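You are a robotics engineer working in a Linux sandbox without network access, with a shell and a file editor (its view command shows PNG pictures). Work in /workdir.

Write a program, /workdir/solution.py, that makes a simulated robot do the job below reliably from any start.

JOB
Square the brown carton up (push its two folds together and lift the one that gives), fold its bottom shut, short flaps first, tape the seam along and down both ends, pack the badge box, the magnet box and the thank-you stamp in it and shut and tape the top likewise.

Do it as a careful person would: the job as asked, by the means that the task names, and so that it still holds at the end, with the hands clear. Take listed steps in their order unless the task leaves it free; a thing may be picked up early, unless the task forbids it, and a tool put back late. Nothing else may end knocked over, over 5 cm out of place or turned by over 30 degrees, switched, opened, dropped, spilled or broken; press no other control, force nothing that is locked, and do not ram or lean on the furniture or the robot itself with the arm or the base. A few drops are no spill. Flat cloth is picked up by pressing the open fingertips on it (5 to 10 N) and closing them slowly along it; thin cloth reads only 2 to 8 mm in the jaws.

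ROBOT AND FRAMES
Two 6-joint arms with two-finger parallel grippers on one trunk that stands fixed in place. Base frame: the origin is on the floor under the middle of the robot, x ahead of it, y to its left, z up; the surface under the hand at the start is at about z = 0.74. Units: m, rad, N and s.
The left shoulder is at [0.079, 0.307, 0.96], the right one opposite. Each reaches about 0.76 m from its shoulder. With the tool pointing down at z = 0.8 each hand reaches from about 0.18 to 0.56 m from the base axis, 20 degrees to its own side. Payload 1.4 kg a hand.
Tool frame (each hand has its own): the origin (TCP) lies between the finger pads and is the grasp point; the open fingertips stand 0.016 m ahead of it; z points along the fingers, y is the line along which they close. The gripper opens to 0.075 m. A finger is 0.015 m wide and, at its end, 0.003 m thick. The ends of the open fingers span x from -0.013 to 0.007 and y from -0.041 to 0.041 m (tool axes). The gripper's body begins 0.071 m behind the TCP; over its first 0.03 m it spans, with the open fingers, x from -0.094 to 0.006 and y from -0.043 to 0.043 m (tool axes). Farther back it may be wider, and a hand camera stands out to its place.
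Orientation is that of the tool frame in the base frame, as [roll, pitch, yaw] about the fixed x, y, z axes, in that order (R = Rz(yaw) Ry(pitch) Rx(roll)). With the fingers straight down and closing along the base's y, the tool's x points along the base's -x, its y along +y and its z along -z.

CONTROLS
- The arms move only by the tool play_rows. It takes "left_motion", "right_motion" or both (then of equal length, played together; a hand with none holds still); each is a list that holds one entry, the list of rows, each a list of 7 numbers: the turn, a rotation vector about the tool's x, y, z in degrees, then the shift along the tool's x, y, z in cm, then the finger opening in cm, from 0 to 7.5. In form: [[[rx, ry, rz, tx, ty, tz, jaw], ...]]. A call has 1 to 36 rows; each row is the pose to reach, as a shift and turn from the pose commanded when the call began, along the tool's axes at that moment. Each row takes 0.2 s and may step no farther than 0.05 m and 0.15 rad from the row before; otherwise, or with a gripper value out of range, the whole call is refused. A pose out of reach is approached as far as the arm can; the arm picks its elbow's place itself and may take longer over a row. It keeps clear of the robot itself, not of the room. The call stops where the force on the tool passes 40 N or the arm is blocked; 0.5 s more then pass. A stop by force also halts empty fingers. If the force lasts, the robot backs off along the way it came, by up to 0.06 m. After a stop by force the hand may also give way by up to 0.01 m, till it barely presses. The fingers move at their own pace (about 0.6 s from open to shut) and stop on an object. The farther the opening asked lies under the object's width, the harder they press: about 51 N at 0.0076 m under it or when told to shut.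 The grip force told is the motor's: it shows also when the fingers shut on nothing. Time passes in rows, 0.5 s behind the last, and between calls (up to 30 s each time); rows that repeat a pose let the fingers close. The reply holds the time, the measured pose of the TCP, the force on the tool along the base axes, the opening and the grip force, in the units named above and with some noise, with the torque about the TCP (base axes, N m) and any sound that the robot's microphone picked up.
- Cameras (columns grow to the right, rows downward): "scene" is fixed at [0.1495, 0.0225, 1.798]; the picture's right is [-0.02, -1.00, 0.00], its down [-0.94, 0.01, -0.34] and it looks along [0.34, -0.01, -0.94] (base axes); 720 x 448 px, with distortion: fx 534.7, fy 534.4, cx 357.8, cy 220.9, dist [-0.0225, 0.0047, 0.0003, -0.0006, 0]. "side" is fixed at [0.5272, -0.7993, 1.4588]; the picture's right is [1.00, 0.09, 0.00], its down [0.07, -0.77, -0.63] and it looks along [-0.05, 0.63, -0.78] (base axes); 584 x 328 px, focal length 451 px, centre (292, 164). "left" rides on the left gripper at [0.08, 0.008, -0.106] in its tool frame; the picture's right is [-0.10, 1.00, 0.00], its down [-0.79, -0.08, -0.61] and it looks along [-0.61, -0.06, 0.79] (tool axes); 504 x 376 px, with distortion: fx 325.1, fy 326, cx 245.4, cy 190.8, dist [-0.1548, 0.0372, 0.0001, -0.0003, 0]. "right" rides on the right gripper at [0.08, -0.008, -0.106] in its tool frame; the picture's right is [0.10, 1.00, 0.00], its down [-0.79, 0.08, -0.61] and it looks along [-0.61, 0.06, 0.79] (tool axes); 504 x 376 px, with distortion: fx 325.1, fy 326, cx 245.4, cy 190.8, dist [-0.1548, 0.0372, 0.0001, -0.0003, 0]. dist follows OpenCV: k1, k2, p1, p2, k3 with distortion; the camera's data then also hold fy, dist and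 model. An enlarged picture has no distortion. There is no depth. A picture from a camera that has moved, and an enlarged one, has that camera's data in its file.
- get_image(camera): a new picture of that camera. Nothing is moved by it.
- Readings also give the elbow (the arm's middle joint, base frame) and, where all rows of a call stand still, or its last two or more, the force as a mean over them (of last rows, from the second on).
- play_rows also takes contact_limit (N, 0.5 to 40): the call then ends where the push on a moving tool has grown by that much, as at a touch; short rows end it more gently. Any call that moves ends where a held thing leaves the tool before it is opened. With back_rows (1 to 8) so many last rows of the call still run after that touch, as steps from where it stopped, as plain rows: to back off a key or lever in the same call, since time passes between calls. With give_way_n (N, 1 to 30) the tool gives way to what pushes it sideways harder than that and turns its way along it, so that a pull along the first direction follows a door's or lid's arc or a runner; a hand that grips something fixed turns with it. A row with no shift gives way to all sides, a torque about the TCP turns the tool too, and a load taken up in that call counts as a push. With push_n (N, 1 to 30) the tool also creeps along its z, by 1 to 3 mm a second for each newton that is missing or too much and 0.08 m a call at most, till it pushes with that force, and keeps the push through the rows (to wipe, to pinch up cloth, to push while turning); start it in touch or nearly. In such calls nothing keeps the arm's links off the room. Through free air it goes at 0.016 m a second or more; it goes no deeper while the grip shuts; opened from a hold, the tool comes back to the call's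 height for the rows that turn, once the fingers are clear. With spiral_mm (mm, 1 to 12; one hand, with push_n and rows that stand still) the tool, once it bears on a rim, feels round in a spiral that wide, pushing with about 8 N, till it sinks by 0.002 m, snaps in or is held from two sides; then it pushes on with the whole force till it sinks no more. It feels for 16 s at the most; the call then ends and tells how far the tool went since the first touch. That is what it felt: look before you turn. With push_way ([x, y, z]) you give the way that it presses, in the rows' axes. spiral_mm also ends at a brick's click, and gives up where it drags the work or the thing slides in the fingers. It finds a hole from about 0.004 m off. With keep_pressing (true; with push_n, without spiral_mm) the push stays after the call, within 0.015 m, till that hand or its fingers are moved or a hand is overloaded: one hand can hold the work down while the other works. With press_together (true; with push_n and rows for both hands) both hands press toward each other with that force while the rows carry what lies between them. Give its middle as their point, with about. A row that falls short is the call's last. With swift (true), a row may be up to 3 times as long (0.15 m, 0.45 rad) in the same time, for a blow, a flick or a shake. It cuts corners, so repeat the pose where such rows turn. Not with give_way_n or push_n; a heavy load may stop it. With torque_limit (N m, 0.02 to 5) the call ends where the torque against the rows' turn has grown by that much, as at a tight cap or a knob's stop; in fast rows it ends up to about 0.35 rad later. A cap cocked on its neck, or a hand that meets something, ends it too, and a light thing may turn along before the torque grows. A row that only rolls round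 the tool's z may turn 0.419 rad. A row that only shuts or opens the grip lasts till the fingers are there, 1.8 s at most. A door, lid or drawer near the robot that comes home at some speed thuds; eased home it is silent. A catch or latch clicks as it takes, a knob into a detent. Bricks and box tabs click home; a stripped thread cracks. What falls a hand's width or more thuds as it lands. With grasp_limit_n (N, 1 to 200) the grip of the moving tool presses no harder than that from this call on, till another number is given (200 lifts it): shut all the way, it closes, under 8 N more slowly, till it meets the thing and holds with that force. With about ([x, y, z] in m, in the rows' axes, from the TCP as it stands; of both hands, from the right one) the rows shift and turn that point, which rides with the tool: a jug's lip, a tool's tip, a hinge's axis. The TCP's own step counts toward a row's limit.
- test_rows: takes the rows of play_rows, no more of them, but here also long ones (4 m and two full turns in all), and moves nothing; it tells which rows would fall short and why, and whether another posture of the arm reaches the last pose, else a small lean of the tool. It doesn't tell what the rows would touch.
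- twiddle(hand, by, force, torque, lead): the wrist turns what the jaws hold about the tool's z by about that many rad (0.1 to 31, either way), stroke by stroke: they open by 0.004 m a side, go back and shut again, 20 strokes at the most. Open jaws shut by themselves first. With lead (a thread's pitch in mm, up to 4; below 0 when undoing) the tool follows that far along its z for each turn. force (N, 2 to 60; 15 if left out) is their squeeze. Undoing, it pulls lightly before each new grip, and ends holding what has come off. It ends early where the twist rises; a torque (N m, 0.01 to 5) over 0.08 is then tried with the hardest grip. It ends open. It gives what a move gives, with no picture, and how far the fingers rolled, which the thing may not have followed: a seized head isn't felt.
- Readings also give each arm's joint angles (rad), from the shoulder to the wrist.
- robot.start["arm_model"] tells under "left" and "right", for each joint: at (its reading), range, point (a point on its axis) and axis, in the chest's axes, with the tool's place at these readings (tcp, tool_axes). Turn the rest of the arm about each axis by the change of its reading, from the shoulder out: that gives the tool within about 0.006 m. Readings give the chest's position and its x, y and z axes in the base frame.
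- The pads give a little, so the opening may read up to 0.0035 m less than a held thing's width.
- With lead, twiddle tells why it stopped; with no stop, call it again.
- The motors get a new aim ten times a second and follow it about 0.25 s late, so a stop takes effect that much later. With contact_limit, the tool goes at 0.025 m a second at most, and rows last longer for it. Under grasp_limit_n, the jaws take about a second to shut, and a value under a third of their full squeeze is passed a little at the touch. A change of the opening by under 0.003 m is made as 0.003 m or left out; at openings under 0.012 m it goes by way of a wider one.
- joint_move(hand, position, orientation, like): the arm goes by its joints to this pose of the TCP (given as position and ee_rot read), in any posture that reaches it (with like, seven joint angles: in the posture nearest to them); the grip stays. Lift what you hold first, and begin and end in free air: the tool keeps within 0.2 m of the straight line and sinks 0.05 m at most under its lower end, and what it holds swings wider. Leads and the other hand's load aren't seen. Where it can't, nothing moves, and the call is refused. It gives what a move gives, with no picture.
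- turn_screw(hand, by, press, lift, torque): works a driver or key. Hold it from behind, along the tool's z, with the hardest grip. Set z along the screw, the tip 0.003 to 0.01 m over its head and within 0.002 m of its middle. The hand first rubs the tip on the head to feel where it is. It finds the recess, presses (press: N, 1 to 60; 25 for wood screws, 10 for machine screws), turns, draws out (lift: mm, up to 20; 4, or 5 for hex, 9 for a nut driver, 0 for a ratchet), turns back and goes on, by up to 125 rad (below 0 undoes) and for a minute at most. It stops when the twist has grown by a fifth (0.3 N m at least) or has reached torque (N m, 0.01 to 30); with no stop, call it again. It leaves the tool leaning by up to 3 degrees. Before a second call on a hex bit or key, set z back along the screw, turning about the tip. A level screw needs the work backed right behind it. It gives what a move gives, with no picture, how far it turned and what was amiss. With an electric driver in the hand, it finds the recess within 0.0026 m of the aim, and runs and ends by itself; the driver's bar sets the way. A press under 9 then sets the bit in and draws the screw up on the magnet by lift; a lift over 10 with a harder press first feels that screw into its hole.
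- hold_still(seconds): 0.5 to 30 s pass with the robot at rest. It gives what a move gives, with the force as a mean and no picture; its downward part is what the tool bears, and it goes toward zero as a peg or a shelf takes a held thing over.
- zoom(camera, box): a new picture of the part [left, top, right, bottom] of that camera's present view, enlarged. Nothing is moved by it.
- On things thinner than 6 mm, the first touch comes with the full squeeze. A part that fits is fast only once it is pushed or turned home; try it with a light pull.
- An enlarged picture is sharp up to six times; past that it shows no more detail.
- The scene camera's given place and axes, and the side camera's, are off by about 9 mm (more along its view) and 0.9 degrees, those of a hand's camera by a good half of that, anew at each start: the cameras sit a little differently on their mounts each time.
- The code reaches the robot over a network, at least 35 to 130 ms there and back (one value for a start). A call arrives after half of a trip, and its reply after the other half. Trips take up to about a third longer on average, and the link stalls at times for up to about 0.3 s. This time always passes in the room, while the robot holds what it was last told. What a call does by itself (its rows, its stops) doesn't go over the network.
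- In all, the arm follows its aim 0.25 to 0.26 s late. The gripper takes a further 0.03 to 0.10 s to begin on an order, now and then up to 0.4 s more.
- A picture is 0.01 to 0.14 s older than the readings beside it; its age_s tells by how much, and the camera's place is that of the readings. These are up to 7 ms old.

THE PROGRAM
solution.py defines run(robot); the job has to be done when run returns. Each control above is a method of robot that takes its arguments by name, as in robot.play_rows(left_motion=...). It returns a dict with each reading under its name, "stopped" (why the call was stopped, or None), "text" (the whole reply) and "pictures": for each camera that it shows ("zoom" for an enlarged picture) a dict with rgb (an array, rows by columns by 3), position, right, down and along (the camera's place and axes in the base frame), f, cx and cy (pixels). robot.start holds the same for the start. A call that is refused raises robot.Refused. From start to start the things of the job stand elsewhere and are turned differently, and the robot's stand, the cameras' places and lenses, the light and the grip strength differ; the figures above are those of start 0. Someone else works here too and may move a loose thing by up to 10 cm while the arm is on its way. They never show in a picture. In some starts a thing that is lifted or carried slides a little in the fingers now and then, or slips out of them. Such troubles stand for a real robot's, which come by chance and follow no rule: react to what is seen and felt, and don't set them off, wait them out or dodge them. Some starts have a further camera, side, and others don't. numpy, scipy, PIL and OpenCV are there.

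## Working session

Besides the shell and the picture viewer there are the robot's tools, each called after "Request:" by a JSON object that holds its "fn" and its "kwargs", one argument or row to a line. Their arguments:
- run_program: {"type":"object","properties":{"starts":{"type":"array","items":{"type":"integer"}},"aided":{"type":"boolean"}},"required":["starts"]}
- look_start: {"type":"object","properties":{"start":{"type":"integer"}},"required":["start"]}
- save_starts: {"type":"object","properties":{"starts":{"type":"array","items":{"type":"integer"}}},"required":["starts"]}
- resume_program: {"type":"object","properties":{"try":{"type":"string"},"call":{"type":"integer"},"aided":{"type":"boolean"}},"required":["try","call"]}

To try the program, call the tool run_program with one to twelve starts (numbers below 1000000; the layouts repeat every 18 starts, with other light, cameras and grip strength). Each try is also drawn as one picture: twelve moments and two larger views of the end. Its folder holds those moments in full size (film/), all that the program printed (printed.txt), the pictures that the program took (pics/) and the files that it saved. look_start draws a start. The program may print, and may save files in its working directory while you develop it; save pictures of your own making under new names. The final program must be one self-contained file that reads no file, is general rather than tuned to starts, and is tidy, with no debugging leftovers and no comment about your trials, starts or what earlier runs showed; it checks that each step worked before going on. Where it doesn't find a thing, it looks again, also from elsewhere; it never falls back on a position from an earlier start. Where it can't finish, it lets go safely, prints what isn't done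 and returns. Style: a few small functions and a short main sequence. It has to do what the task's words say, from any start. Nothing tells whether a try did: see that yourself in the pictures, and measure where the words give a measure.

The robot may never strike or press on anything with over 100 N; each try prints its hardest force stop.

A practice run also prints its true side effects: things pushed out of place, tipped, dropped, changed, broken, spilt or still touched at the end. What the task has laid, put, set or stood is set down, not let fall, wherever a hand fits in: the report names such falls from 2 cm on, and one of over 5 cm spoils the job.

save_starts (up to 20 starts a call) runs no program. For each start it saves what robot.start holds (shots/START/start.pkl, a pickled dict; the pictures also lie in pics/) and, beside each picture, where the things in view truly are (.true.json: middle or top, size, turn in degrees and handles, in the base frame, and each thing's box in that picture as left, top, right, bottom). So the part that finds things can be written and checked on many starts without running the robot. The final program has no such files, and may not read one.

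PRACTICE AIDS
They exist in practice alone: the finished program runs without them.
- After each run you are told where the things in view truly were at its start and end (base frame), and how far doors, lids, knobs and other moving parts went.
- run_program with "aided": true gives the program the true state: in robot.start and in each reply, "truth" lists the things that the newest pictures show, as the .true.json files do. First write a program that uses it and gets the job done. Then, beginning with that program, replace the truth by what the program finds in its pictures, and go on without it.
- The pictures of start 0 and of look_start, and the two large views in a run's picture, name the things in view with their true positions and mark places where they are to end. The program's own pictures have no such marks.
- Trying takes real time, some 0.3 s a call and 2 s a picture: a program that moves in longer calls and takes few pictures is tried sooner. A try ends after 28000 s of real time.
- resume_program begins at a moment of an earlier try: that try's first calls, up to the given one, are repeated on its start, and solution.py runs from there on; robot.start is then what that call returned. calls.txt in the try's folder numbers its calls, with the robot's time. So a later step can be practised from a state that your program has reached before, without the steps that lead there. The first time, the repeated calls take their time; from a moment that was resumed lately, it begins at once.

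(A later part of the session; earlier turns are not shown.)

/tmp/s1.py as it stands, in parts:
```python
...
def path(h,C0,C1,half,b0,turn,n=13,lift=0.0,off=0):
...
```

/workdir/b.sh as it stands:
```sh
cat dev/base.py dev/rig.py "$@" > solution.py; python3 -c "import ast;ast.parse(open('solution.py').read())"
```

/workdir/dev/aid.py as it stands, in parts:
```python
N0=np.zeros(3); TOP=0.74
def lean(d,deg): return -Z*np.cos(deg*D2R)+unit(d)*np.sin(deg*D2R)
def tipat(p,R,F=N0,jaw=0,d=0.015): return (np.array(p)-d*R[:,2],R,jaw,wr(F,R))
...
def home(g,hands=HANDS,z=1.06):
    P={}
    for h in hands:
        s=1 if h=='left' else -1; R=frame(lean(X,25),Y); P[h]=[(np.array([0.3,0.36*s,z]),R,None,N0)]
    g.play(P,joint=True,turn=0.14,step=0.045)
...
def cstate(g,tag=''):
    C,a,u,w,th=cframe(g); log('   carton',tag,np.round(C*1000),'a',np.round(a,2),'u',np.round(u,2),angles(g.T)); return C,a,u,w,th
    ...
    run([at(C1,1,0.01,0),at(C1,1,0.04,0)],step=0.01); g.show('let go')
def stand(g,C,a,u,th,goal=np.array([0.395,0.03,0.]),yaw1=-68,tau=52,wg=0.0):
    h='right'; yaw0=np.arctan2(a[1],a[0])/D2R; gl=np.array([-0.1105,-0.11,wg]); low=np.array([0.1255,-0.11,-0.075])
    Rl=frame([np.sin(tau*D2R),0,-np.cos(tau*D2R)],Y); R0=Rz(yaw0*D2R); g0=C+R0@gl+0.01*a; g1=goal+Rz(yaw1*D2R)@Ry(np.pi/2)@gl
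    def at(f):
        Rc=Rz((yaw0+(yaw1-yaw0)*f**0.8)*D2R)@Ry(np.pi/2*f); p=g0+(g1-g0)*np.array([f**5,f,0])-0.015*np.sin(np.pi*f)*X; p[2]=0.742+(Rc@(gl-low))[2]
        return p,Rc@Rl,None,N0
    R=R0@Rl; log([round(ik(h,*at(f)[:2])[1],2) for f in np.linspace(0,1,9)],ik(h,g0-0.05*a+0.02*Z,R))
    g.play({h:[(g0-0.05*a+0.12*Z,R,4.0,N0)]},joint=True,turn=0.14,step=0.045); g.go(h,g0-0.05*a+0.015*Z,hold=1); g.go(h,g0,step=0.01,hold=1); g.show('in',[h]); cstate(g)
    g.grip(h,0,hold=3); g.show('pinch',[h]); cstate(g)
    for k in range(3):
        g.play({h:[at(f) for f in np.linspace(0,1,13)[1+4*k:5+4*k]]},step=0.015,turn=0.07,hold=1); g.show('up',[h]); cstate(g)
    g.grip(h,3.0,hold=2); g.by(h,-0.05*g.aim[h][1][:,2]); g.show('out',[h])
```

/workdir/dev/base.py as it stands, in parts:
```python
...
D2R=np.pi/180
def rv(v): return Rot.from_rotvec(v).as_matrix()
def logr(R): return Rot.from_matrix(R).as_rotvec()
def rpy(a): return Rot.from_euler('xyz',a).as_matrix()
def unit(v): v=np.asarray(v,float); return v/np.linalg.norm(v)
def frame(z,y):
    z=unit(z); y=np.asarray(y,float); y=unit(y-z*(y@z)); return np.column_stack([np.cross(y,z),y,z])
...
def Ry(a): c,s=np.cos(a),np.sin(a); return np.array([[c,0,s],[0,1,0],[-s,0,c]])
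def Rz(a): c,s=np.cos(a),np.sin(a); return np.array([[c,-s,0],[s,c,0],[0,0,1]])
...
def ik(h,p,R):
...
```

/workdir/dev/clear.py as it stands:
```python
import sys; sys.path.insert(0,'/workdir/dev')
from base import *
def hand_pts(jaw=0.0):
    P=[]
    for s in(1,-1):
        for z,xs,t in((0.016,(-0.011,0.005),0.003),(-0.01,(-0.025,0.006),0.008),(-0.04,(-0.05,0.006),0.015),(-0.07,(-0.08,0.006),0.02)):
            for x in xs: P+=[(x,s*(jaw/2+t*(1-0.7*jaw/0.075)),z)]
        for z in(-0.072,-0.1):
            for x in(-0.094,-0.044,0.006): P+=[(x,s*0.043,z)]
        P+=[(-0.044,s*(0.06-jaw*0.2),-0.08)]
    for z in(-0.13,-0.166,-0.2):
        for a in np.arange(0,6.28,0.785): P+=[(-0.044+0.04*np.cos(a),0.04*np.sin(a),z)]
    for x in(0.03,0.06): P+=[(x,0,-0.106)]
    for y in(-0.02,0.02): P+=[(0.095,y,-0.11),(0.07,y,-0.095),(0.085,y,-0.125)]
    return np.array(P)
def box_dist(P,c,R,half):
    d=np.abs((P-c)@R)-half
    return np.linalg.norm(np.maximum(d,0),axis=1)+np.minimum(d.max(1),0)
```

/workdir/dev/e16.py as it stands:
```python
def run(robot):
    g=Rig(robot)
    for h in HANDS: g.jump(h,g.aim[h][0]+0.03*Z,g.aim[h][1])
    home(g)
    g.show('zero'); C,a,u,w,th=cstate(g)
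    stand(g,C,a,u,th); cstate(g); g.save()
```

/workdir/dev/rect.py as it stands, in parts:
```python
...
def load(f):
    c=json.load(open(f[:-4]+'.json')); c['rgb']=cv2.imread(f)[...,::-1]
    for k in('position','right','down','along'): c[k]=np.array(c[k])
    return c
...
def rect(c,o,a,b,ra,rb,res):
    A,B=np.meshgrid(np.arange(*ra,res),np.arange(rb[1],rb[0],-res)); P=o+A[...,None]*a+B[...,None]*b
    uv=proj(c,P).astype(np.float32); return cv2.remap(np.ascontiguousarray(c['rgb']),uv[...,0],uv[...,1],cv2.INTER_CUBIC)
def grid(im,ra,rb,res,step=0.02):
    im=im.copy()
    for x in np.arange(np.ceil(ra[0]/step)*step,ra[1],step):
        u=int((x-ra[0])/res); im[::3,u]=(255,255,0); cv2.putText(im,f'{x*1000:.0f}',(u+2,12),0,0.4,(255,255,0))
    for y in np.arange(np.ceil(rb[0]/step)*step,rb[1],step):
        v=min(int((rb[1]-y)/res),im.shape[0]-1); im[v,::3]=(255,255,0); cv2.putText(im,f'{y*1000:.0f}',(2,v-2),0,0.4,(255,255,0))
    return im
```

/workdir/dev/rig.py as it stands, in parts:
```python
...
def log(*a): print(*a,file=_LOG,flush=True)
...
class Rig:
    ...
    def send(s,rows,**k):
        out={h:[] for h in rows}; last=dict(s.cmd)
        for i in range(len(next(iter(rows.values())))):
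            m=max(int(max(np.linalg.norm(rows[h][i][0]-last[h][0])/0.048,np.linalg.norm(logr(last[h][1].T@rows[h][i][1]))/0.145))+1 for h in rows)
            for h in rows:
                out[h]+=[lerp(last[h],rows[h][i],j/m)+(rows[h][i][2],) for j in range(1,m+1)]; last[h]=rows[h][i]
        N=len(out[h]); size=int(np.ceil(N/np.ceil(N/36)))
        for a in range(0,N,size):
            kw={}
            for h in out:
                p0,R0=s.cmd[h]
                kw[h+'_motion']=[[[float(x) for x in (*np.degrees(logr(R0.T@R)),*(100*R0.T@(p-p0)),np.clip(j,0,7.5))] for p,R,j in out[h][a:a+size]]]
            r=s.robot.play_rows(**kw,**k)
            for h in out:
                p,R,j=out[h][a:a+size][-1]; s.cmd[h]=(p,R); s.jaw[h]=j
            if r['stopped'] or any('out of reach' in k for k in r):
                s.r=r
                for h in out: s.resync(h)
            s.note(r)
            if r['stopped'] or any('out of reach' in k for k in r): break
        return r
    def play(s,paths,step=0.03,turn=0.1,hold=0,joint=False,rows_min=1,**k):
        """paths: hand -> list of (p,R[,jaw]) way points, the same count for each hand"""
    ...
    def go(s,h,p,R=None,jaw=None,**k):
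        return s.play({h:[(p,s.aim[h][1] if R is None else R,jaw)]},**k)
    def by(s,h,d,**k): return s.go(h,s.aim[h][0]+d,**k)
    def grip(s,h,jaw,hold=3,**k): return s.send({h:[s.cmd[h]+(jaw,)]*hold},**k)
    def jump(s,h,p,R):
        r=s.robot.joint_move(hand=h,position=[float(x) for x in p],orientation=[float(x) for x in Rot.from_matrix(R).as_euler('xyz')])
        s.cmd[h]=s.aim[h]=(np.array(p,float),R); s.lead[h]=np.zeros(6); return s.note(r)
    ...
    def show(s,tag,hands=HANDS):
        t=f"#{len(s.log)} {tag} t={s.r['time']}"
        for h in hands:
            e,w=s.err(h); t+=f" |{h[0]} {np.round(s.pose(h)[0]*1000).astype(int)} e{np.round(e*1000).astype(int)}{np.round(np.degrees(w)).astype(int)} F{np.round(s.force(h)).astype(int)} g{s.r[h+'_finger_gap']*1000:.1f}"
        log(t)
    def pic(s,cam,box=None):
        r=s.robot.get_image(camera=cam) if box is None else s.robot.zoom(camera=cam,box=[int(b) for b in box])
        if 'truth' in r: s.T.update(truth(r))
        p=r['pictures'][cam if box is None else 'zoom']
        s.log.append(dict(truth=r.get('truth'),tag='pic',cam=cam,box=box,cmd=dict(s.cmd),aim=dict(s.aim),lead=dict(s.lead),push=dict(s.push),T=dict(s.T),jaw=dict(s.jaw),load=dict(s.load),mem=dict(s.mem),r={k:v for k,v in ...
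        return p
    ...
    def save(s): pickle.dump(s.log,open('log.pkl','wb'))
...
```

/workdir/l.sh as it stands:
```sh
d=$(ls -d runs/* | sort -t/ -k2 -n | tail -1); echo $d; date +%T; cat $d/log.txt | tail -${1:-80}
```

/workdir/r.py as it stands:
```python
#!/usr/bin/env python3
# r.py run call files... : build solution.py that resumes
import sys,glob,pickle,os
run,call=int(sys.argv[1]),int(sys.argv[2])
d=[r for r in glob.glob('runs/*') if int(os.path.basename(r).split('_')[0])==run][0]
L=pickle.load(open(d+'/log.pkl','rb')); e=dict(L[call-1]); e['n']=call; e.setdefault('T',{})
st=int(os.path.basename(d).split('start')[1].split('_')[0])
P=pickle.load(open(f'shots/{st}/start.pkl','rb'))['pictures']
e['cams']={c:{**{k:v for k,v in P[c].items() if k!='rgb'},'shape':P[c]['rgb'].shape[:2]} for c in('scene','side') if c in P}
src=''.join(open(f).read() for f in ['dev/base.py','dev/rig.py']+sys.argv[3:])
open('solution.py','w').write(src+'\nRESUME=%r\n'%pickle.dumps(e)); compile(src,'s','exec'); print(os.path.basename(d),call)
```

View /workdir/v/m.png

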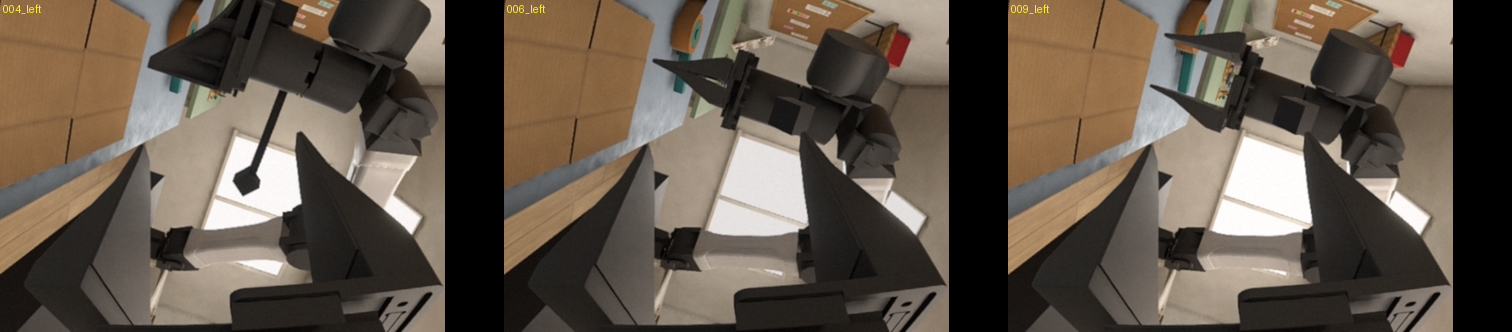

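View /workdir/v/lay0.png

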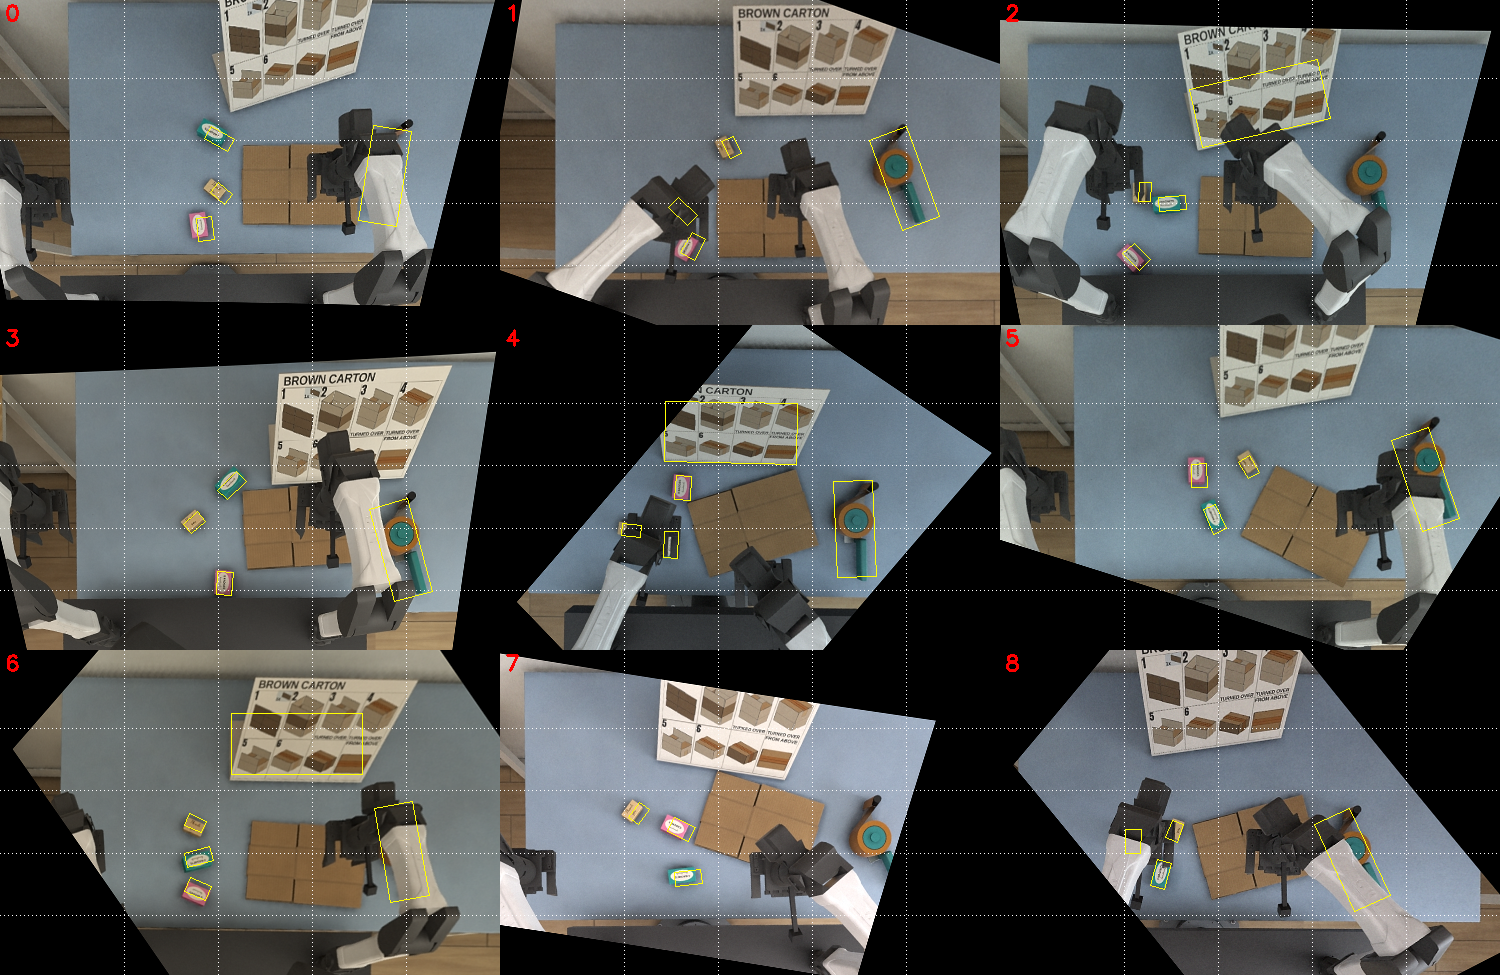

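```bash
cd /workdir && python3 - <<'E'
import sys,pickle,glob; sys.path.insert(0,'dev')
from base import *; from rect import *
L=pickle.load(open('runs/031_start1/log.pkl','rb')); out=[]
for f,i,ax in(('004',2,0),('006',4,1),('009',6,1)):
    c=load(f'runs/031_start1/pics/{f}_left.png'); r=L[i]['r']; p=np.array(r['right_position']); R=rpy(r['right_ee_rot'])
    ra,rb=(-0.12,0.11),(-0.14,0.04); out.append(grid(np.clip(rect(c,p,R[:,ax],R[:,2],ra,rb,0.00045)*1.6,0,255).astype(np.uint8),ra,rb,0.00045))
cv2.imwrite('v/m.png',np.hstack(out)[...,::-1])
E
```

```text
(no output)
```

View /workdir/v/m.png

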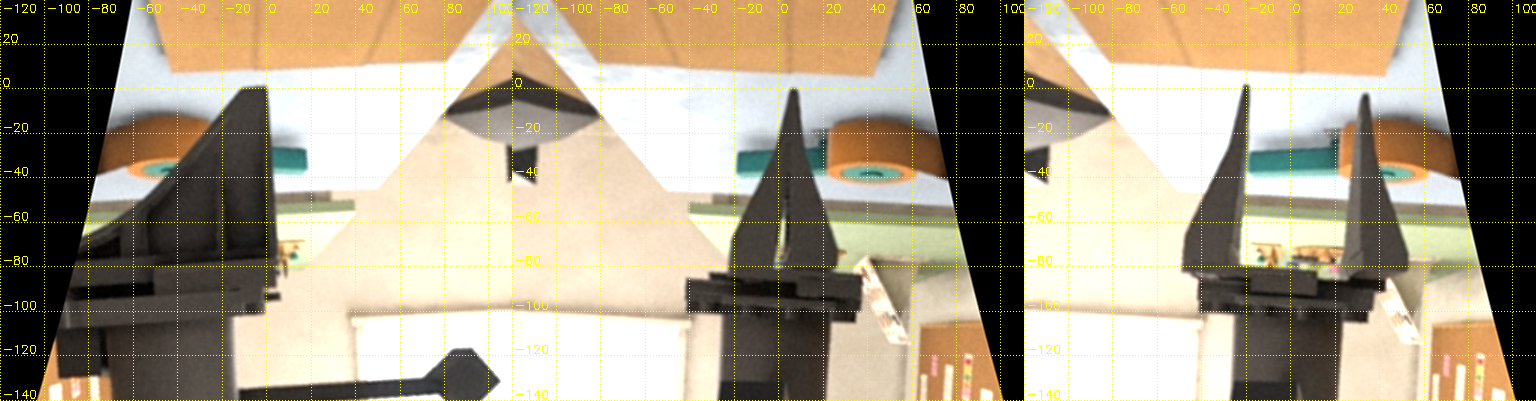

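```bash
cd /workdir && cat > /tmp/s4.py <<'E'
import sys; sys.path.insert(0,'/workdir/dev')
from clear import *
for h in('right',):
 for z in(0.90,0.92):
  for tilt in(60,70,80):
    for az in(0,20,40):
        row=[]
        for y in(-0.08,0.0,0.06):
          for x in(0.25,0.29):
            zz=Rz(az*D2R)@[np.sin(tilt*D2R),0,-np.cos(tilt*D2R)]; p=np.array([x,y,z])
            R=frame(zz,Z); q,m=ik(h,p,R); R2=frame(zz,-Z); q2,m2=ik(h,p,R2)
            row.append(f'{m:5.2f}/{m2:5.2f}')
        print(z,tilt,az,' '.join(row),np.round(q,1),np.round(R[:,0],1))
E
python3 /tmp/s4.py
```

```text
0.9 60 0 -0.60/ 0.51 -0.31/ 0.57 -0.74/ 0.50 -0.49/ 0.54 -0.80/ 0.50 -0.58/ 0.53 [1.3 0.3 2.2 0.2 2.6 2.6] [-0.  1.  0.]
0.9 60 20  0.05/ 0.33  0.09/ 0.33 -0.07/ 0.65  0.06/ 0.65 -0.14/ 0.65 -0.02/ 0.72 [ 1.2  0.2  2.5 -0.4  2.3  2.1] [-0.3  0.9  0. ]
0.9 60 40 -0.00/ 0.10  0.10/ 0.14  0.20/ 0.38  0.29/ 0.41  0.26/ 0.62  0.33/ 0.65 [ 1.   0.1  2.6 -0.6  1.8  1.7] [-0.6  0.8  0. ]
0.9 70 0 -0.57/ 0.34 -0.20/ 0.40 -0.71/ 0.33 -0.38/ 0.37 -0.78/ 0.32 -0.48/ 0.36 [ 1.3  0.4  2.3 -0.1  2.7  2.5] [-0.  1.  0.]
0.9 70 20 -0.10/ 0.21 -0.04/ 0.22  0.05/ 0.52  0.16/ 0.54 -0.01/ 0.51  0.11/ 0.60 [ 1.2  0.3  2.6 -0.8  2.4  2. ] [-0.3  0.9  0. ]
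0.9 70 40 -0.15/-0.04 -0.03/ 0.01  0.09/ 0.27  0.17/ 0.31  0.30/ 0.52  0.37/ 0.54 [ 1.   0.3  2.7 -1.   1.9  1.7] [-0.6  0.8  0. ]
0.9 80 0 -0.37/ 0.17  0.06/ 0.27 -0.55/ 0.16 -0.10/ 0.22 -0.64/ 0.15 -0.20/ 0.20 [ 1.4  0.5  2.4 -0.6  2.9  2.3] [-0.  1.  0.]
0.9 80 20 -0.51/ 0.13 -0.39/ 0.08  0.09/ 0.42  0.04/ 0.35  0.21/ 0.41  0.25/ 0.52 [ 1.2  0.5  2.6 -1.3  2.4  1.8] [-0.3  0.9  0. ]
0.9 80 40 -0.92/-0.38 -0.43/-0.32 -0.21/ 0.04 -0.12/ 0.04  0.02/ 0.23  0.06/ 0.22 [ 1.   0.5  2.7 -1.5  1.9  1.6] [-0.6  0.8  0. ]
0.92 60 0 -0.60/ 0.51 -0.31/ 0.57 -0.74/ 0.50 -0.49/ 0.54 -0.80/ 0.50 -0.58/ 0.53 [1.3 0.3 2.2 0.3 2.6 2.6] [-0.  1.  0.]
0.92 60 20  0.07/ 0.37  0.15/ 0.37 -0.07/ 0.66  0.06/ 0.68 -0.14/ 0.65 -0.02/ 0.72 [ 1.2  0.1  2.4 -0.3  2.3  2.1] [-0.3  0.9  0. ]
0.92 60 40  0.06/ 0.15  0.15/ 0.18  0.24/ 0.42  0.32/ 0.45  0.26/ 0.65  0.33/ 0.68 [ 1.   0.1  2.5 -0.5  1.8  1.7] [-0.6  0.8  0. ]
0.92 70 0 -0.57/ 0.34 -0.20/ 0.40 -0.71/ 0.33 -0.38/ 0.37 -0.78/ 0.32 -0.48/ 0.36 [1.3 0.3 2.2 0.  2.7 2.5] [-0.  1.  0.]
0.92 70 20 -0.05/ 0.24 -0.00/ 0.24  0.05/ 0.52  0.16/ 0.56 -0.01/ 0.51  0.11/ 0.60 [ 1.2  0.2  2.6 -0.7  2.4  2. ] [-0.3  0.9  0. ]
0.92 70 40 -0.10/ 0.00 -0.00/ 0.04  0.11/ 0.29  0.19/ 0.32  0.32/ 0.53  0.37/ 0.56 [ 1.   0.2  2.7 -0.9  1.9  1.7] [-0.6  0.8  0. ]
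0.92 80 0 -0.37/ 0.17  0.06/ 0.27 -0.55/ 0.16 -0.10/ 0.22 -0.64/ 0.15 -0.20/ 0.20 [ 1.4  0.4  2.4 -0.5  2.9  2.3] [-0.  1.  0.]
0.92 80 20 -0.17/ 0.14 -0.10/ 0.15  0.13/ 0.42  0.18/ 0.45  0.21/ 0.41  0.28/ 0.52 [ 1.2  0.4  2.6 -1.2  2.4  1.8] [-0.3  0.9  0. ]
0.92 80 40 -0.39/-0.10 -0.14/-0.06 -0.01/ 0.19  0.05/ 0.17  0.15/ 0.33  0.18/ 0.32 [ 1.   0.4  2.7 -1.4  1.9  1.6] [-0.6  0.8  0. ]
```

```bash
cd /workdir && python3 - <<'E'
s=open('dev/aid.py').read()
s=s[:s.index('def stand(')]
s+='''def stand(g,C,a,u,th,goal=np.array([0.395,0.03,0.]),yaw1=-68,beta=30,psi0=12,ug=-0.01):
    h='right'; yaw0=np.arctan2(a[1],a[0])/D2R; gl=np.array([-0.1105,ug,0.075]); low=np.array([0.1255,ug,-0.075])
    Rl=frame([np.cos(beta*D2R),np.sin(beta*D2R),0],-Z); R0=Rz(yaw0*D2R); g0=C+R0@gl+0.005*a; g1=goal+Rz(yaw1*D2R)@Ry(np.pi/2)@gl
    def at(f):
        Rc=Rz((yaw0+(yaw1-yaw0)*f**1.5)*D2R)@Ry((psi0+(90-psi0)*f)*D2R); p=g0+(g1-g0)*np.array([f**2,f,0]); p[2]=0.742+(Rc@(gl-low))[2]
        return p,Rc@Rl,None,N0
    R=at(0)[1]; g0[2]=0.902; log(np.round([ik(h,*at(f)[:2])[1] for f in np.linspace(0,1,9)],2),ik(h,g0-0.06*R[:,2],R))
    g.play({h:[(g0-0.06*R[:,2]+0.1*Z,R,6.0,N0)]},joint=True,turn=0.14,step=0.045); g.go(h,g0-0.06*R[:,2]-0.01*Z,hold=1); g.go(h,g0,step=0.015,hold=1); g.show('in',[h]); cstate(g)
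    g.grip(h,0,hold=3); g.show('pinch',[h]); cstate(g)
    for k in range(3):
        g.play({h:[at(f) for f in np.linspace(0,1,13)[1+4*k:5+4*k]]},step=0.015,turn=0.07,hold=1); g.show('up',[h]); cstate(g)
    g.grip(h,3.0,hold=2); g.by(h,-0.05*g.aim[h][1][:,2]); g.show('out',[h])
'''
open('dev/aid.py','w').write(s)
s=open('dev/rig.py').read()
s=s.replace("            if r['stopped'] or any('out of reach' in k for k in r): break\n","            if any('out of reach' in k for k in r) and getattr(s,'strict',True): s.pic('side'); s.save(); raise SystemExit\n            if r['stopped'] or any('out of reach' in k for k in r): break\n")
open('dev/rig.py','w').write(s)
E
./r.py 23 53 dev/gun.py dev/aid.py dev/e16.py
```

```text
023_start1 53
```

Request:
{"fn": "resume_program", "kwargs": {
  "try": "023_start1",
  "call": 53,
  "aided": true
}}

```text
start 1: the program ran to its end; ended at 118 s after 8 calls; force stops 0; side effects: none; picture: runs/032_start1/film.png
truly, at the start (base frame, m): brown carton middle [0.357, -0.127, 0.742], turned -89.0 degrees; badge box middle [0.262, 0.081, 0.755], turned 151.0 degrees; brown carton inside top [0.312, -0.127, 0.818], turned -89.0 degrees; magnet box middle [0.373, 0.115, 0.757], turned -135.0 degrees; thank-you stamp middle [0.578, -0.041, 0.752], turned -154.0 degrees; brown carton back wall middle [0.358, -0.277, 0.751], turned to 178.0 degrees (shut 90.0, open 0.0); brown carton back bottom flap middle [0.269, -0.277, 0.751], turned to 0.0 degrees (shut 90.0, open 0.0); brown carton front bottom flap middle [0.268, -0.128, 0.742], turned to 0.0 degrees (shut 90.0, open 0.0); brown carton left wall middle [0.356, -0.092, 0.748], turned to 2.0 degrees (shut 90.0, open 0.0); brown carton back top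 flap middle [0.447, -0.276, 0.751], turned to 0.0 degrees (shut 90.0, open 0.0); brown carton left bottom flap middle [0.271, -0.092, 0.748], turned to 0.0 degrees (shut 90.0, open 0.0); brown carton front top flap middle [0.445, -0.126, 0.742], turned to 0.0 degrees (shut 90.0, open 0.0); brown carton left top flap middle [0.441, -0.091, 0.748], turned to 0.0 degrees (shut 90.0, open 0.0); teal tape gun middle [0.479, -0.595, 0.769], turned 20.0 degrees
truly, at the end (base frame, m): brown carton middle [0.386, -0.011, 0.742], turned -82.0 degrees; badge box middle [0.294, 0.38, 0.755], turned 180.0 degrees; brown carton inside top [0.342, -0.017, 0.818], turned -82.0 degrees; magnet box middle [0.38, 0.38, 0.757], turned -179.0 degrees; thank-you stamp middle [0.46, 0.373, 0.752], turned 176.0 degrees; brown carton back bottom flap middle [0.301, -0.042, 0.894], turned to 0.0 degrees (shut 90.0, open 0.0); brown carton right bottom flap middle [0.318, -0.143, 0.818], turned to -0.0 degrees (shut 90.0, open 0.0); brown carton back wall middle [0.389, -0.03, 0.894], turned to 97.2 degrees (shut 90.0, open 0.0); brown carton left bottom flap middle [0.288, 0.079, 0.818], turned to -0.0 degrees (shut 90.0, open 0.0); brown carton front bottom flap middle [0.298, -0.023, 0.742], turned to 0.3 degrees (shut 90.0, open 0.0); brown carton right wall middle [0.403, -0.131, 0.818], turned to 82.8 degrees (shut 90.0, open 0.0); brown carton left wall middle [0.372, 0.09, 0.818], turned to 82.8 degrees (shut 90.0, open 0.0); brown carton back top flap middle [0.477, -0.018, 0.894], turned to 0.0 degrees (shut 90.0, open 0.0); brown carton right top flap middle [0.487, -0.12, 0.818], turned to -0.0 degrees (shut 90.0, open 0.0); brown carton left top flap middle [0.456, 0.102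, 0.818], turned to 0.3 degrees (shut 90.0, open 0.0); brown carton front top flap middle [0.474, 0.001, 0.742], turned to 0.0 degrees (shut 90.0, open 0.0)
truly, parts that move: brown carton back wall turns from 90 (shut) to 0 (open) degrees: 178 at the start, 97.2 to 178 on the way, 97.2 at the end; brown carton back bottom flap turns from 90 (shut) to 0 (open) degrees: 0 at the start, 0 to 0 on the way, 0 at the end; brown carton front bottom flap turns from 90 (shut) to 0 (open) degrees: 0 at the start, 0 to 0.3 on the way, 0.3 at the end; brown carton left wall turns from 90 (shut) to 0 (open) degrees: 2 at the start, 2 to 82.8 on the way, 82.8 at the end; brown carton back top flap turns from 90 (shut) to 0 (open) degrees: 0 at the start, 0 to 0 on the way, 0 at the end; brown carton left bottom flap turns from 90 (shut) to 0 (open) degrees: 0 at the start, 0 to 0 on the way, -0 at the end; brown carton front top flap turns from 90 (shut) to 0 (open) degrees: 0 at the start, 0 to 0 on the way, 0 at the end; brown carton left top flap turns from 90 (shut) to 0 (open) degrees: 0 at the start, 0 to 0.3 on the way, 0.3 at the end
```

```bash
cd /workdir && ./l.sh 30 && ./m.py -c 3 -w 440 -k side -s 1
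```

```text
runs/032_start1
00:25:21
#56 zero t=110.6 |l [ 305  354 1065] e[ 5 -6  5][ 0 -3  0] F[-1  0 -2] g0.0 |r [ 298 -363 1062] e[-2 -3  2][-1  0 -1] F[1 1 1] g0.0
   carton  [388. -20. 818.] a [ 0.99  0.14 -0.  ] u [-0.14  0.99 -0.01] bB=0 fB=0 lB=-0 rB=-0 bT=0 fT=0 lT=0 rT=-0 bW=97 lW=83 rW=83
[0.1  0.29 0.54 0.8  1.   0.82 0.71 0.67 0.72] (array([ 1.4139,  0.2247,  3.1496, -1.5605,  2.2962, -1.3019]), np.float64(-0.0955703330976414))
  ?? unreachable right [ 0.2383 -0.082   0.9028] [ 1.4139  0.3891  3.1497 -1.7249  2.2962 -1.3019]
  !! 60 right hand out of reach, approached as far as the arm can row 5 (row 5: the arm would meet the robot's body; short by 0.018 m and 0.052 rad)
runs/032_start1 1 (440, 290)
```

View /workdir/v/m.png

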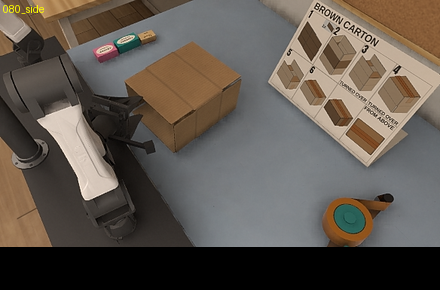

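```bash
cd /workdir && cat > dev/e17.py <<'E'
def run(robot):
    import re
    g=Rig(robot); h='right'; home(g); g.jump(h,[0.36,-0.03,0.95],frame([1,0.5,-0.4],-Z)); p0,R0=g.cmd[h]
    for az in(10,25,40):
      for tilt in(65,72,80):
        line=f'az{az} tilt{tilt}: '
        for y in(-0.06,0,0.06,0.12):
            R=frame(Rz(az*D2R)@lean(X,tilt),-Z); xs=np.arange(0.34,0.175,-0.01)
            rows=[[float(v) for v in(*np.degrees(logr(R0.T@R)),*(100*R0.T@(np.array([x,y,0.90])-p0)),6.0)] for x in xs]
            t=robot.test_rows(right_motion=[rows])['text']; m=re.search(r'\(row (\d+): ([^;]*); short by ([\d.]+)',t)
            line+=' | '+(f'{xs[int(m[1])-1]+float(m[3]):.3f} {m[2][-12:] if "meet" in m[2] else m[2][:7]}' if m else 'ok')
        log(line)
E
./b.sh dev/gun.py dev/aid.py dev/e17.py
```

```text
(no output)
```

Request:
{"fn": "run_program", "kwargs": {
  "starts": [1],
  "aided": true
}}

```text
start 1: the program ran to its end; ended at 6 s after 38 calls; force stops 0; side effects: none; picture: runs/033_start1/film.png
truly, at the start (base frame, m): brown carton middle [0.357, -0.127, 0.742], turned -89.0 degrees; badge box middle [0.262, 0.081, 0.755], turned 151.0 degrees; brown carton inside top [0.312, -0.127, 0.818], turned -89.0 degrees; magnet box middle [0.373, 0.115, 0.757], turned -135.0 degrees; thank-you stamp middle [0.578, -0.041, 0.752], turned -154.0 degrees; brown carton back wall middle [0.358, -0.277, 0.751], turned to 178.0 degrees (shut 90.0, open 0.0); brown carton back bottom flap middle [0.269, -0.277, 0.751], turned to 0.0 degrees (shut 90.0, open 0.0); brown carton front bottom flap middle [0.268, -0.128, 0.742], turned to 0.0 degrees (shut 90.0, open 0.0); brown carton left wall middle [0.356, -0.092, 0.748], turned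 to 2.0 degrees (shut 90.0, open 0.0); brown carton back top flap middle [0.447, -0.276, 0.751], turned to 0.0 degrees (shut 90.0, open 0.0); brown carton left bottom flap middle [0.271, -0.092, 0.748], turned to 0.0 degrees (shut 90.0, open 0.0); brown carton front top flap middle [0.445, -0.126, 0.742], turned to 0.0 degrees (shut 90.0, open 0.0); brown carton left top flap middle [0.441, -0.091, 0.748], turned to 0.0 degrees (shut 90.0, open 0.0); teal tape gun middle [0.479, -0.595, 0.769], turned 20.0 degrees
truly, at the end (base frame, m): brown carton middle [0.357, -0.127, 0.742], turned -89.0 degrees; badge box middle [0.262, 0.081, 0.755], turned 151.0 degrees; brown carton inside top [0.312, -0.127, 0.818], turned -89.0 degrees; magnet box middle [0.373, 0.115, 0.757], turned -135.0 degrees; thank-you stamp middle [0.578, -0.041, 0.752], turned -154.0 degrees; brown carton left wall middle [0.356, -0.092, 0.748], turned to 2.0 degrees (shut 90.0, open 0.0); brown carton left bottom flap middle [0.271, -0.092, 0.748], turned to 0.0 degrees (shut 90.0, open 0.0); brown carton left top flap middle [0.441, -0.091, 0.748], turned to 0.0 degrees (shut 90.0, open 0.0); brown carton front bottom flap middle [0.268, -0.128, 0.742], turned to 0.0 degrees (shut 90.0, open 0.0); brown carton front top flap middle [0.445, -0.126, 0.742], turned to 0.0 degrees (shut 90.0, open 0.0); brown carton back wall middle [0.358, -0.277, 0.751], turned to 178.0 degrees (shut 90.0, open 0.0); brown carton back bottom flap middle [0.269, -0.277, 0.751], turned to 0.0 degrees (shut 90.0, open 0.0); brown carton back top flap middle [0.447, -0.276, 0.751], turned to 0.0 degrees (shut 90.0, open 0.0)
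truly, parts that move: brown carton back wall turns from 90 (shut) to 0 (open) degrees: 178 at the start, 178 to 178 on the way, 178 at the end; brown carton back bottom flap turns from 90 (shut) to 0 (open) degrees: 0 at the start, 0 to 0 on the way, 0 at the end; brown carton front bottom flap turns from 90 (shut) to 0 (open) degrees: 0 at the start, 0 to 0 on the way, 0 at the end; brown carton left wall turns from 90 (shut) to 0 (open) degrees: 2 at the start, 2 to 2 on the way, 2 at the end; brown carton back top flap turns from 90 (shut) to 0 (open) degrees: 0 at the start, 0 to 0 on the way, 0 at the end; brown carton left bottom flap turns from 90 (shut) to 0 (open) degrees: 0 at the start, 0 to 0 on the way, 0 at the end; brown carton front top flap turns from 90 (shut) to 0 (open) degrees: 0 at the start, 0 to 0 on the way, 0 at the end; brown carton left top flap turns from 90 (shut) to 0 (open) degrees: 0 at the start, 0 to 0 on the way, 0 at the end
```

```bash
cd /workdir && ./l.sh 30
```

```text
runs/033_start1
00:26:15
az10 tilt65:  | ok | 0.187 robot's body | ok | 0.188 robot's body
az10 tilt72:  | 0.256 robot's body | 0.256 robot's body | 0.256 robot's body | 0.255 robot's body
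az10 tilt80:  | 0.258 robot's body | 0.258 robot's body | 0.258 robot's body | 0.257 robot's body
az25 tilt65:  | ok | ok | 0.184 robot's body | ok
az25 tilt72:  | 0.272 robot's body | 0.272 robot's body | 0.272 robot's body | 0.273 robot's body
az25 tilt80:  | 0.275 robot's body | 0.275 robot's body | 0.275 robot's body | 0.275 robot's body
az40 tilt65:  | ok | ok | ok | ok
az40 tilt72:  | 0.281 robot's body | 0.281 robot's body | 0.281 robot's body | 0.281 robot's body
az40 tilt80:  | 0.346 joint 4 | 0.285 robot's body | 0.285 robot's body | 0.285 robot's body
```

```bash
cd /workdir && sed -i 's/beta=30,psi0=12,ug=-0.01/beta=22,psi0=28,ug=0.01/; s/g0\[2\]=0.902/g0[2]=0.908/; s/g.go(h,g0-0.06\*R\[:,2\]-0.01\*Z,hold=1)/g.go(h,g0-0.055*R[:,2]*[1,1,0]-0.003*Z,hold=1)/' dev/aid.py && ./r.py 23 53 dev/gun.py dev/aid.py dev/e16.py
```

```text
023_start1 53
```

Request:
{"fn": "resume_program", "kwargs": {
  "try": "023_start1",
  "call": 53,
  "aided": true
}}

```text
start 1: the program ran to its end; ended at 133 s after 26 calls; force stops 0; side effects: none; picture: runs/034_start1/film.png
truly, at the start (base frame, m): brown carton middle [0.357, -0.127, 0.742], turned -89.0 degrees; badge box middle [0.262, 0.081, 0.755], turned 151.0 degrees; brown carton inside top [0.312, -0.127, 0.818], turned -89.0 degrees; magnet box middle [0.373, 0.115, 0.757], turned -135.0 degrees; thank-you stamp middle [0.578, -0.041, 0.752], turned -154.0 degrees; brown carton back wall middle [0.358, -0.277, 0.751], turned to 178.0 degrees (shut 90.0, open 0.0); brown carton back bottom flap middle [0.269, -0.277, 0.751], turned to 0.0 degrees (shut 90.0, open 0.0); brown carton front bottom flap middle [0.268, -0.128, 0.742], turned to 0.0 degrees (shut 90.0, open 0.0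); brown carton left wall middle [0.356, -0.092, 0.748], turned to 2.0 degrees (shut 90.0, open 0.0); brown carton back top flap middle [0.447, -0.276, 0.751], turned to 0.0 degrees (shut 90.0, open 0.0); brown carton left bottom flap middle [0.271, -0.092, 0.748], turned to 0.0 degrees (shut 90.0, open 0.0); brown carton front top flap middle [0.445, -0.126, 0.742], turned to 0.0 degrees (shut 90.0, open 0.0); brown carton left top flap middle [0.441, -0.091, 0.748], turned to 0.0 degrees (shut 90.0, open 0.0); teal tape gun middle [0.479, -0.595, 0.769], turned 20.0 degrees
truly, at the end (base frame, m): brown carton middle [0.335, 0.102, 0.866], turned -157.0 degrees; badge box middle [0.294, 0.38, 0.755], turned 180.0 degrees; brown carton inside top [0.365, 0.032, 0.911], turned -157.0 degrees; magnet box middle [0.38, 0.38, 0.757], turned -179.0 degrees; thank-you stamp middle [0.46, 0.373, 0.752], turned 176.0 degrees; brown carton back bottom flap middle [0.404, -0.039, 0.955], turned to -5.8 degrees (shut 90.0, open 0.0); brown carton left bottom flap middle [0.471, 0.077, 0.951], turned to 0.0 degrees (shut 90.0, open 0.0); brown carton back wall middle [0.402, -0.036, 0.866], turned to 87.0 degrees (shut 90.0, open 0.0); brown carton right bottom flap middle [0.265, -0.011, 0.951], turned to -0.0 degrees (shut 90.0, open 0.0); brown carton front bottom flap middle [0.335, 0.102, 0.955], turned to 0.3 degrees (shut 90.0, open 0.0); brown carton left wall middle [0.471, 0.077, 0.866], turned to 93.0 degrees (shut 90.0, open 0.0); brown carton right wall middle [0.266, -0.011, 0.866], turned to 93.0 degrees (shut 90.0, open 0.0); brown carton back top flap middle [0.402, -0.036, 0.778], turned to 0.1 degrees (shut 90.0, open 0.0); brown carton left top flap middle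 [0.471, 0.077, 0.782], turned to 0.3 degrees (shut 90.0, open 0.0); brown carton right top flap middle [0.265, -0.011, 0.782], turned to -0.0 degrees (shut 90.0, open 0.0); brown carton front top flap middle [0.335, 0.101, 0.778], turned to 1.4 degrees (shut 90.0, open 0.0)
truly, parts that move: brown carton back wall turns from 90 (shut) to 0 (open) degrees: 178 at the start, 80.6 to 178 on the way, 87 at the end; brown carton back bottom flap turns from 90 (shut) to 0 (open) degrees: 0 at the start, -23.6 to 0 on the way, -5.8 at the end; brown carton front bottom flap turns from 90 (shut) to 0 (open) degrees: 0 at the start, 0 to 0.3 on the way, 0.3 at the end; brown carton left wall turns from 90 (shut) to 0 (open) degrees: 2 at the start, 2 to 99.4 on the way, 93 at the end; brown carton back top flap turns from 90 (shut) to 0 (open) degrees: 0 at the start, 0 to 0.1 on the way, 0.1 at the end; brown carton left bottom flap turns from 90 (shut) to 0 (open) degrees: 0 at the start, 0 to 0 on the way, 0 at the end; brown carton front top flap turns from 90 (shut) to 0 (open) degrees: 0 at the start, 0 to 6 on the way, 1.4 at the end; brown carton left top flap turns from 90 (shut) to 0 (open) degrees: 0 at the start, 0 to 0.3 on the way, 0.3 at the end
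```

```bash
cd /workdir && ./l.sh 30 && ./m.py -c 3 -w 440 -k side -s 1
```

```text
runs/034_start1
00:27:31
#56 zero t=110.6 |l [ 305  354 1066] e[ 5 -6  6][ 0 -3  0] F[-1  0 -2] g0.0 |r [ 298 -364 1062] e[-2 -4  2][-1  0 -1] F[1 1 2] g0.0
   carton  [388. -20. 818.] a [ 0.99  0.14 -0.  ] u [-0.14  0.99 -0.01] bB=0 fB=0 lB=-0 rB=-0 bT=0 fT=0 lT=0 rT=-0 bW=97 lW=83 rW=83
[0.54 0.73 0.93 0.88 0.71 0.57 0.48 0.44 0.45] (array([ 1.4244, -0.2793,  2.7552, -0.2703,  2.3175, -0.9103]), np.float64(0.2987849916312868))
#61 in t=118.8 |r [280 -27 905] e[-1 -1 -3][0 0 0] F[-1 -2  1] g60.1
   carton  [388. -20. 818.] a [ 0.99  0.14 -0.  ] u [-0.14  0.99 -0.01] bB=0 fB=0 lB=-0 rB=-0 bT=0 fT=0 lT=0 rT=-0 bW=97 lW=83 rW=83
#64 pinch t=120.5 |r [288 -22 920] e[ 7  3 12][ 0 -3  0] F[-1 -1  2] g2.7
   carton  [394. -18. 817.] a [ 1.    0.04 -0.02] u [-0.04  1.   -0.02] bB=-24 fB=0 lB=-0 rB=-0 bT=0 fT=1 lT=0 rT=-0 bW=106 lW=74 rW=74
#67 up t=123.8 |r [ 300  -24 1019] e[2 4 1][ 1 -1  0] F[-1 -2 -2] g2.3
   carton  [328. -28. 878.] a [ 0.74 -0.16 -0.65] u [ 0.19  0.98 -0.02] bB=-8 fB=0 lB=-0 rB=-0 bT=0 fT=2 lT=0 rT=-0 bW=106 lW=74 rW=74
#70 up t=127.0 |r [ 356  -29 1026] e[ 8  4 10][ 1 -3  0] F[-2 -3  1] g2.3
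   carton  [334. -15. 884.] a [ 0.35 -0.27 -0.9 ] u [ 0.6   0.8  -0.01] bB=-5 fB=0 lB=-0 rB=-0 bT=0 fT=6 lT=0 rT=-0 bW=104 lW=76 rW=76
#73 up t=130.3 |r [434 -31 989] e[ 2  5 11][ 1 -1  1] F[-5 -3  1] g2.3
   carton  [368.  33. 871.] a [-0.04 -0.02 -1.  ] u [ 0.93  0.37 -0.04] bB=-3 fB=0 lB=-0 rB=-0 bT=0 fT=2 lT=0 rT=-0 bW=81 lW=99 rW=99
#77 out t=132.7 |r [ 417  -42 1026] e[2 1 2][1 0 0] F[ 1 -1 -1] g29.6
   carton  [368.  33. 866.] a [-0. -0. -1.] u [0.91 0.41 0.  ] bB=-6 fB=0 lB=0 rB=-0 bT=0 fT=1 lT=0 rT=-0 bW=87 lW=93 rW=93
runs/034_start1 6 (1320, 580)
```

View /workdir/v/m.png

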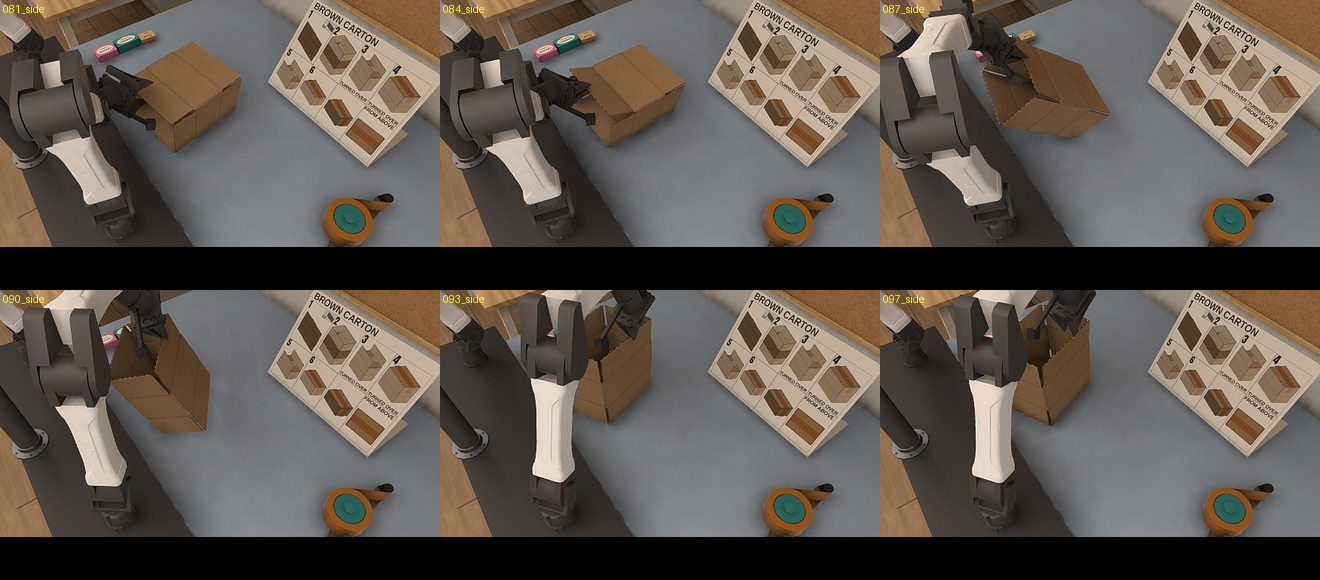

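```bash
cd /workdir && cat >> dev/aid.py <<'E'
class Box:
    """standing carton: c on the table, u along the seam (far), v to the left, rim height"""
    def __init__(s,g,rim):
        C,a,u,w,th=cstate(g); s.c=np.array([C[0],C[1],rim]); s.u=unit(u*[1,1,0]); s.u*=np.sign(s.u[0]); s.v=np.cross(Z,s.u)
    def at(s,u,v,z): return s.c+u*s.u+v*s.v+z*Z
    def dirn(s,fw,left): return unit(-Z+np.tan(fw*D2R)*s.u+np.tan(left*D2R)*s.v)
def shorts(g,B,end=122):
    h='left'; R=frame(B.dirn(25,0),B.v); p=B.at(0.03,0.0735,0.057)
    g.play({h:[(p+0.06*Z,R,4.0,N0)]},joint=True,turn=0.14,step=0.045); g.go(h,p,step=0.015,hold=1); g.grip(h,0,hold=2)
    o=15*D2R; g.play({h:[(B.at(0.03,0.0735+0.057*np.sin(o),0.057*np.cos(o)),rv(-B.u*o)@R,None,-4*Z)]},turn=0.05,hold=1); g.show('hold',[h]); cstate(g)
    h='right'
    def tip(u,z,fw,F=N0): return tipat(B.at(u,-0.012,z),frame(B.dirn(fw,8),B.v),F,0,0.017)
    def arc(sg,phi,fw,r=0.052):
        f=phi*D2R; return tip(sg*(0.1085-r*np.sin(f)+0.004*np.cos(f)),-0.003+r*np.cos(f)+0.004*np.sin(f),fw,(-sg*B.u*np.cos(f)-Z*np.sin(f))*min(3,phi/15))
    g.play({h:[tip(-0.15,0.11,15)]},joint=True,turn=0.14,step=0.045); g.play({h:[tip(-0.145,0.052,15)]})
    g.play({h:[arc(-1,f,15) for f in(0,20,40,60)]},step=0.012,hold=1); g.show('near60'); cstate(g)
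    g.play({h:[arc(-1,f,10) for f in(80,100,end)]},step=0.012,hold=1); g.show('near'); cstate(g)
    g.play({h:[tip(-0.06,0.03,15),tip(0.02,0.11,35),tip(0.14,0.10,42),tip(0.14,0.05,42)]}); cstate(g)
    g.play({h:[arc(1,f,fw) for f,fw in((25,40),(45,35),(60,32))]},step=0.012,hold=1); g.show('far60'); cstate(g)
    g.play({h:[arc(1,f,fw) for f,fw in((80,28),(100,24),(end,20))]},step=0.012,hold=1); g.show('far'); cstate(g)
    g.play({h:[tip(0.05,0.03,25),tip(0.0,0.11,25)]})
    g.play({'left':[(p,R,None,N0)]},turn=0.05); g.grip('left',3,hold=1); g.by('left',0.05*Z)
E
cat > dev/e16.py <<'E'
def run(robot):
    g=Rig(robot); home(g,['right']); B=Box(g,0.917); shorts(g,B); cstate(g); g.save()
E
./r.py 34 79 dev/gun.py dev/aid.py dev/e16.py; tail -2 runs/034_start1/calls.txt
```

```text
034_start1 79
78 132.7 s get_image
79 132.8 s get_image
```

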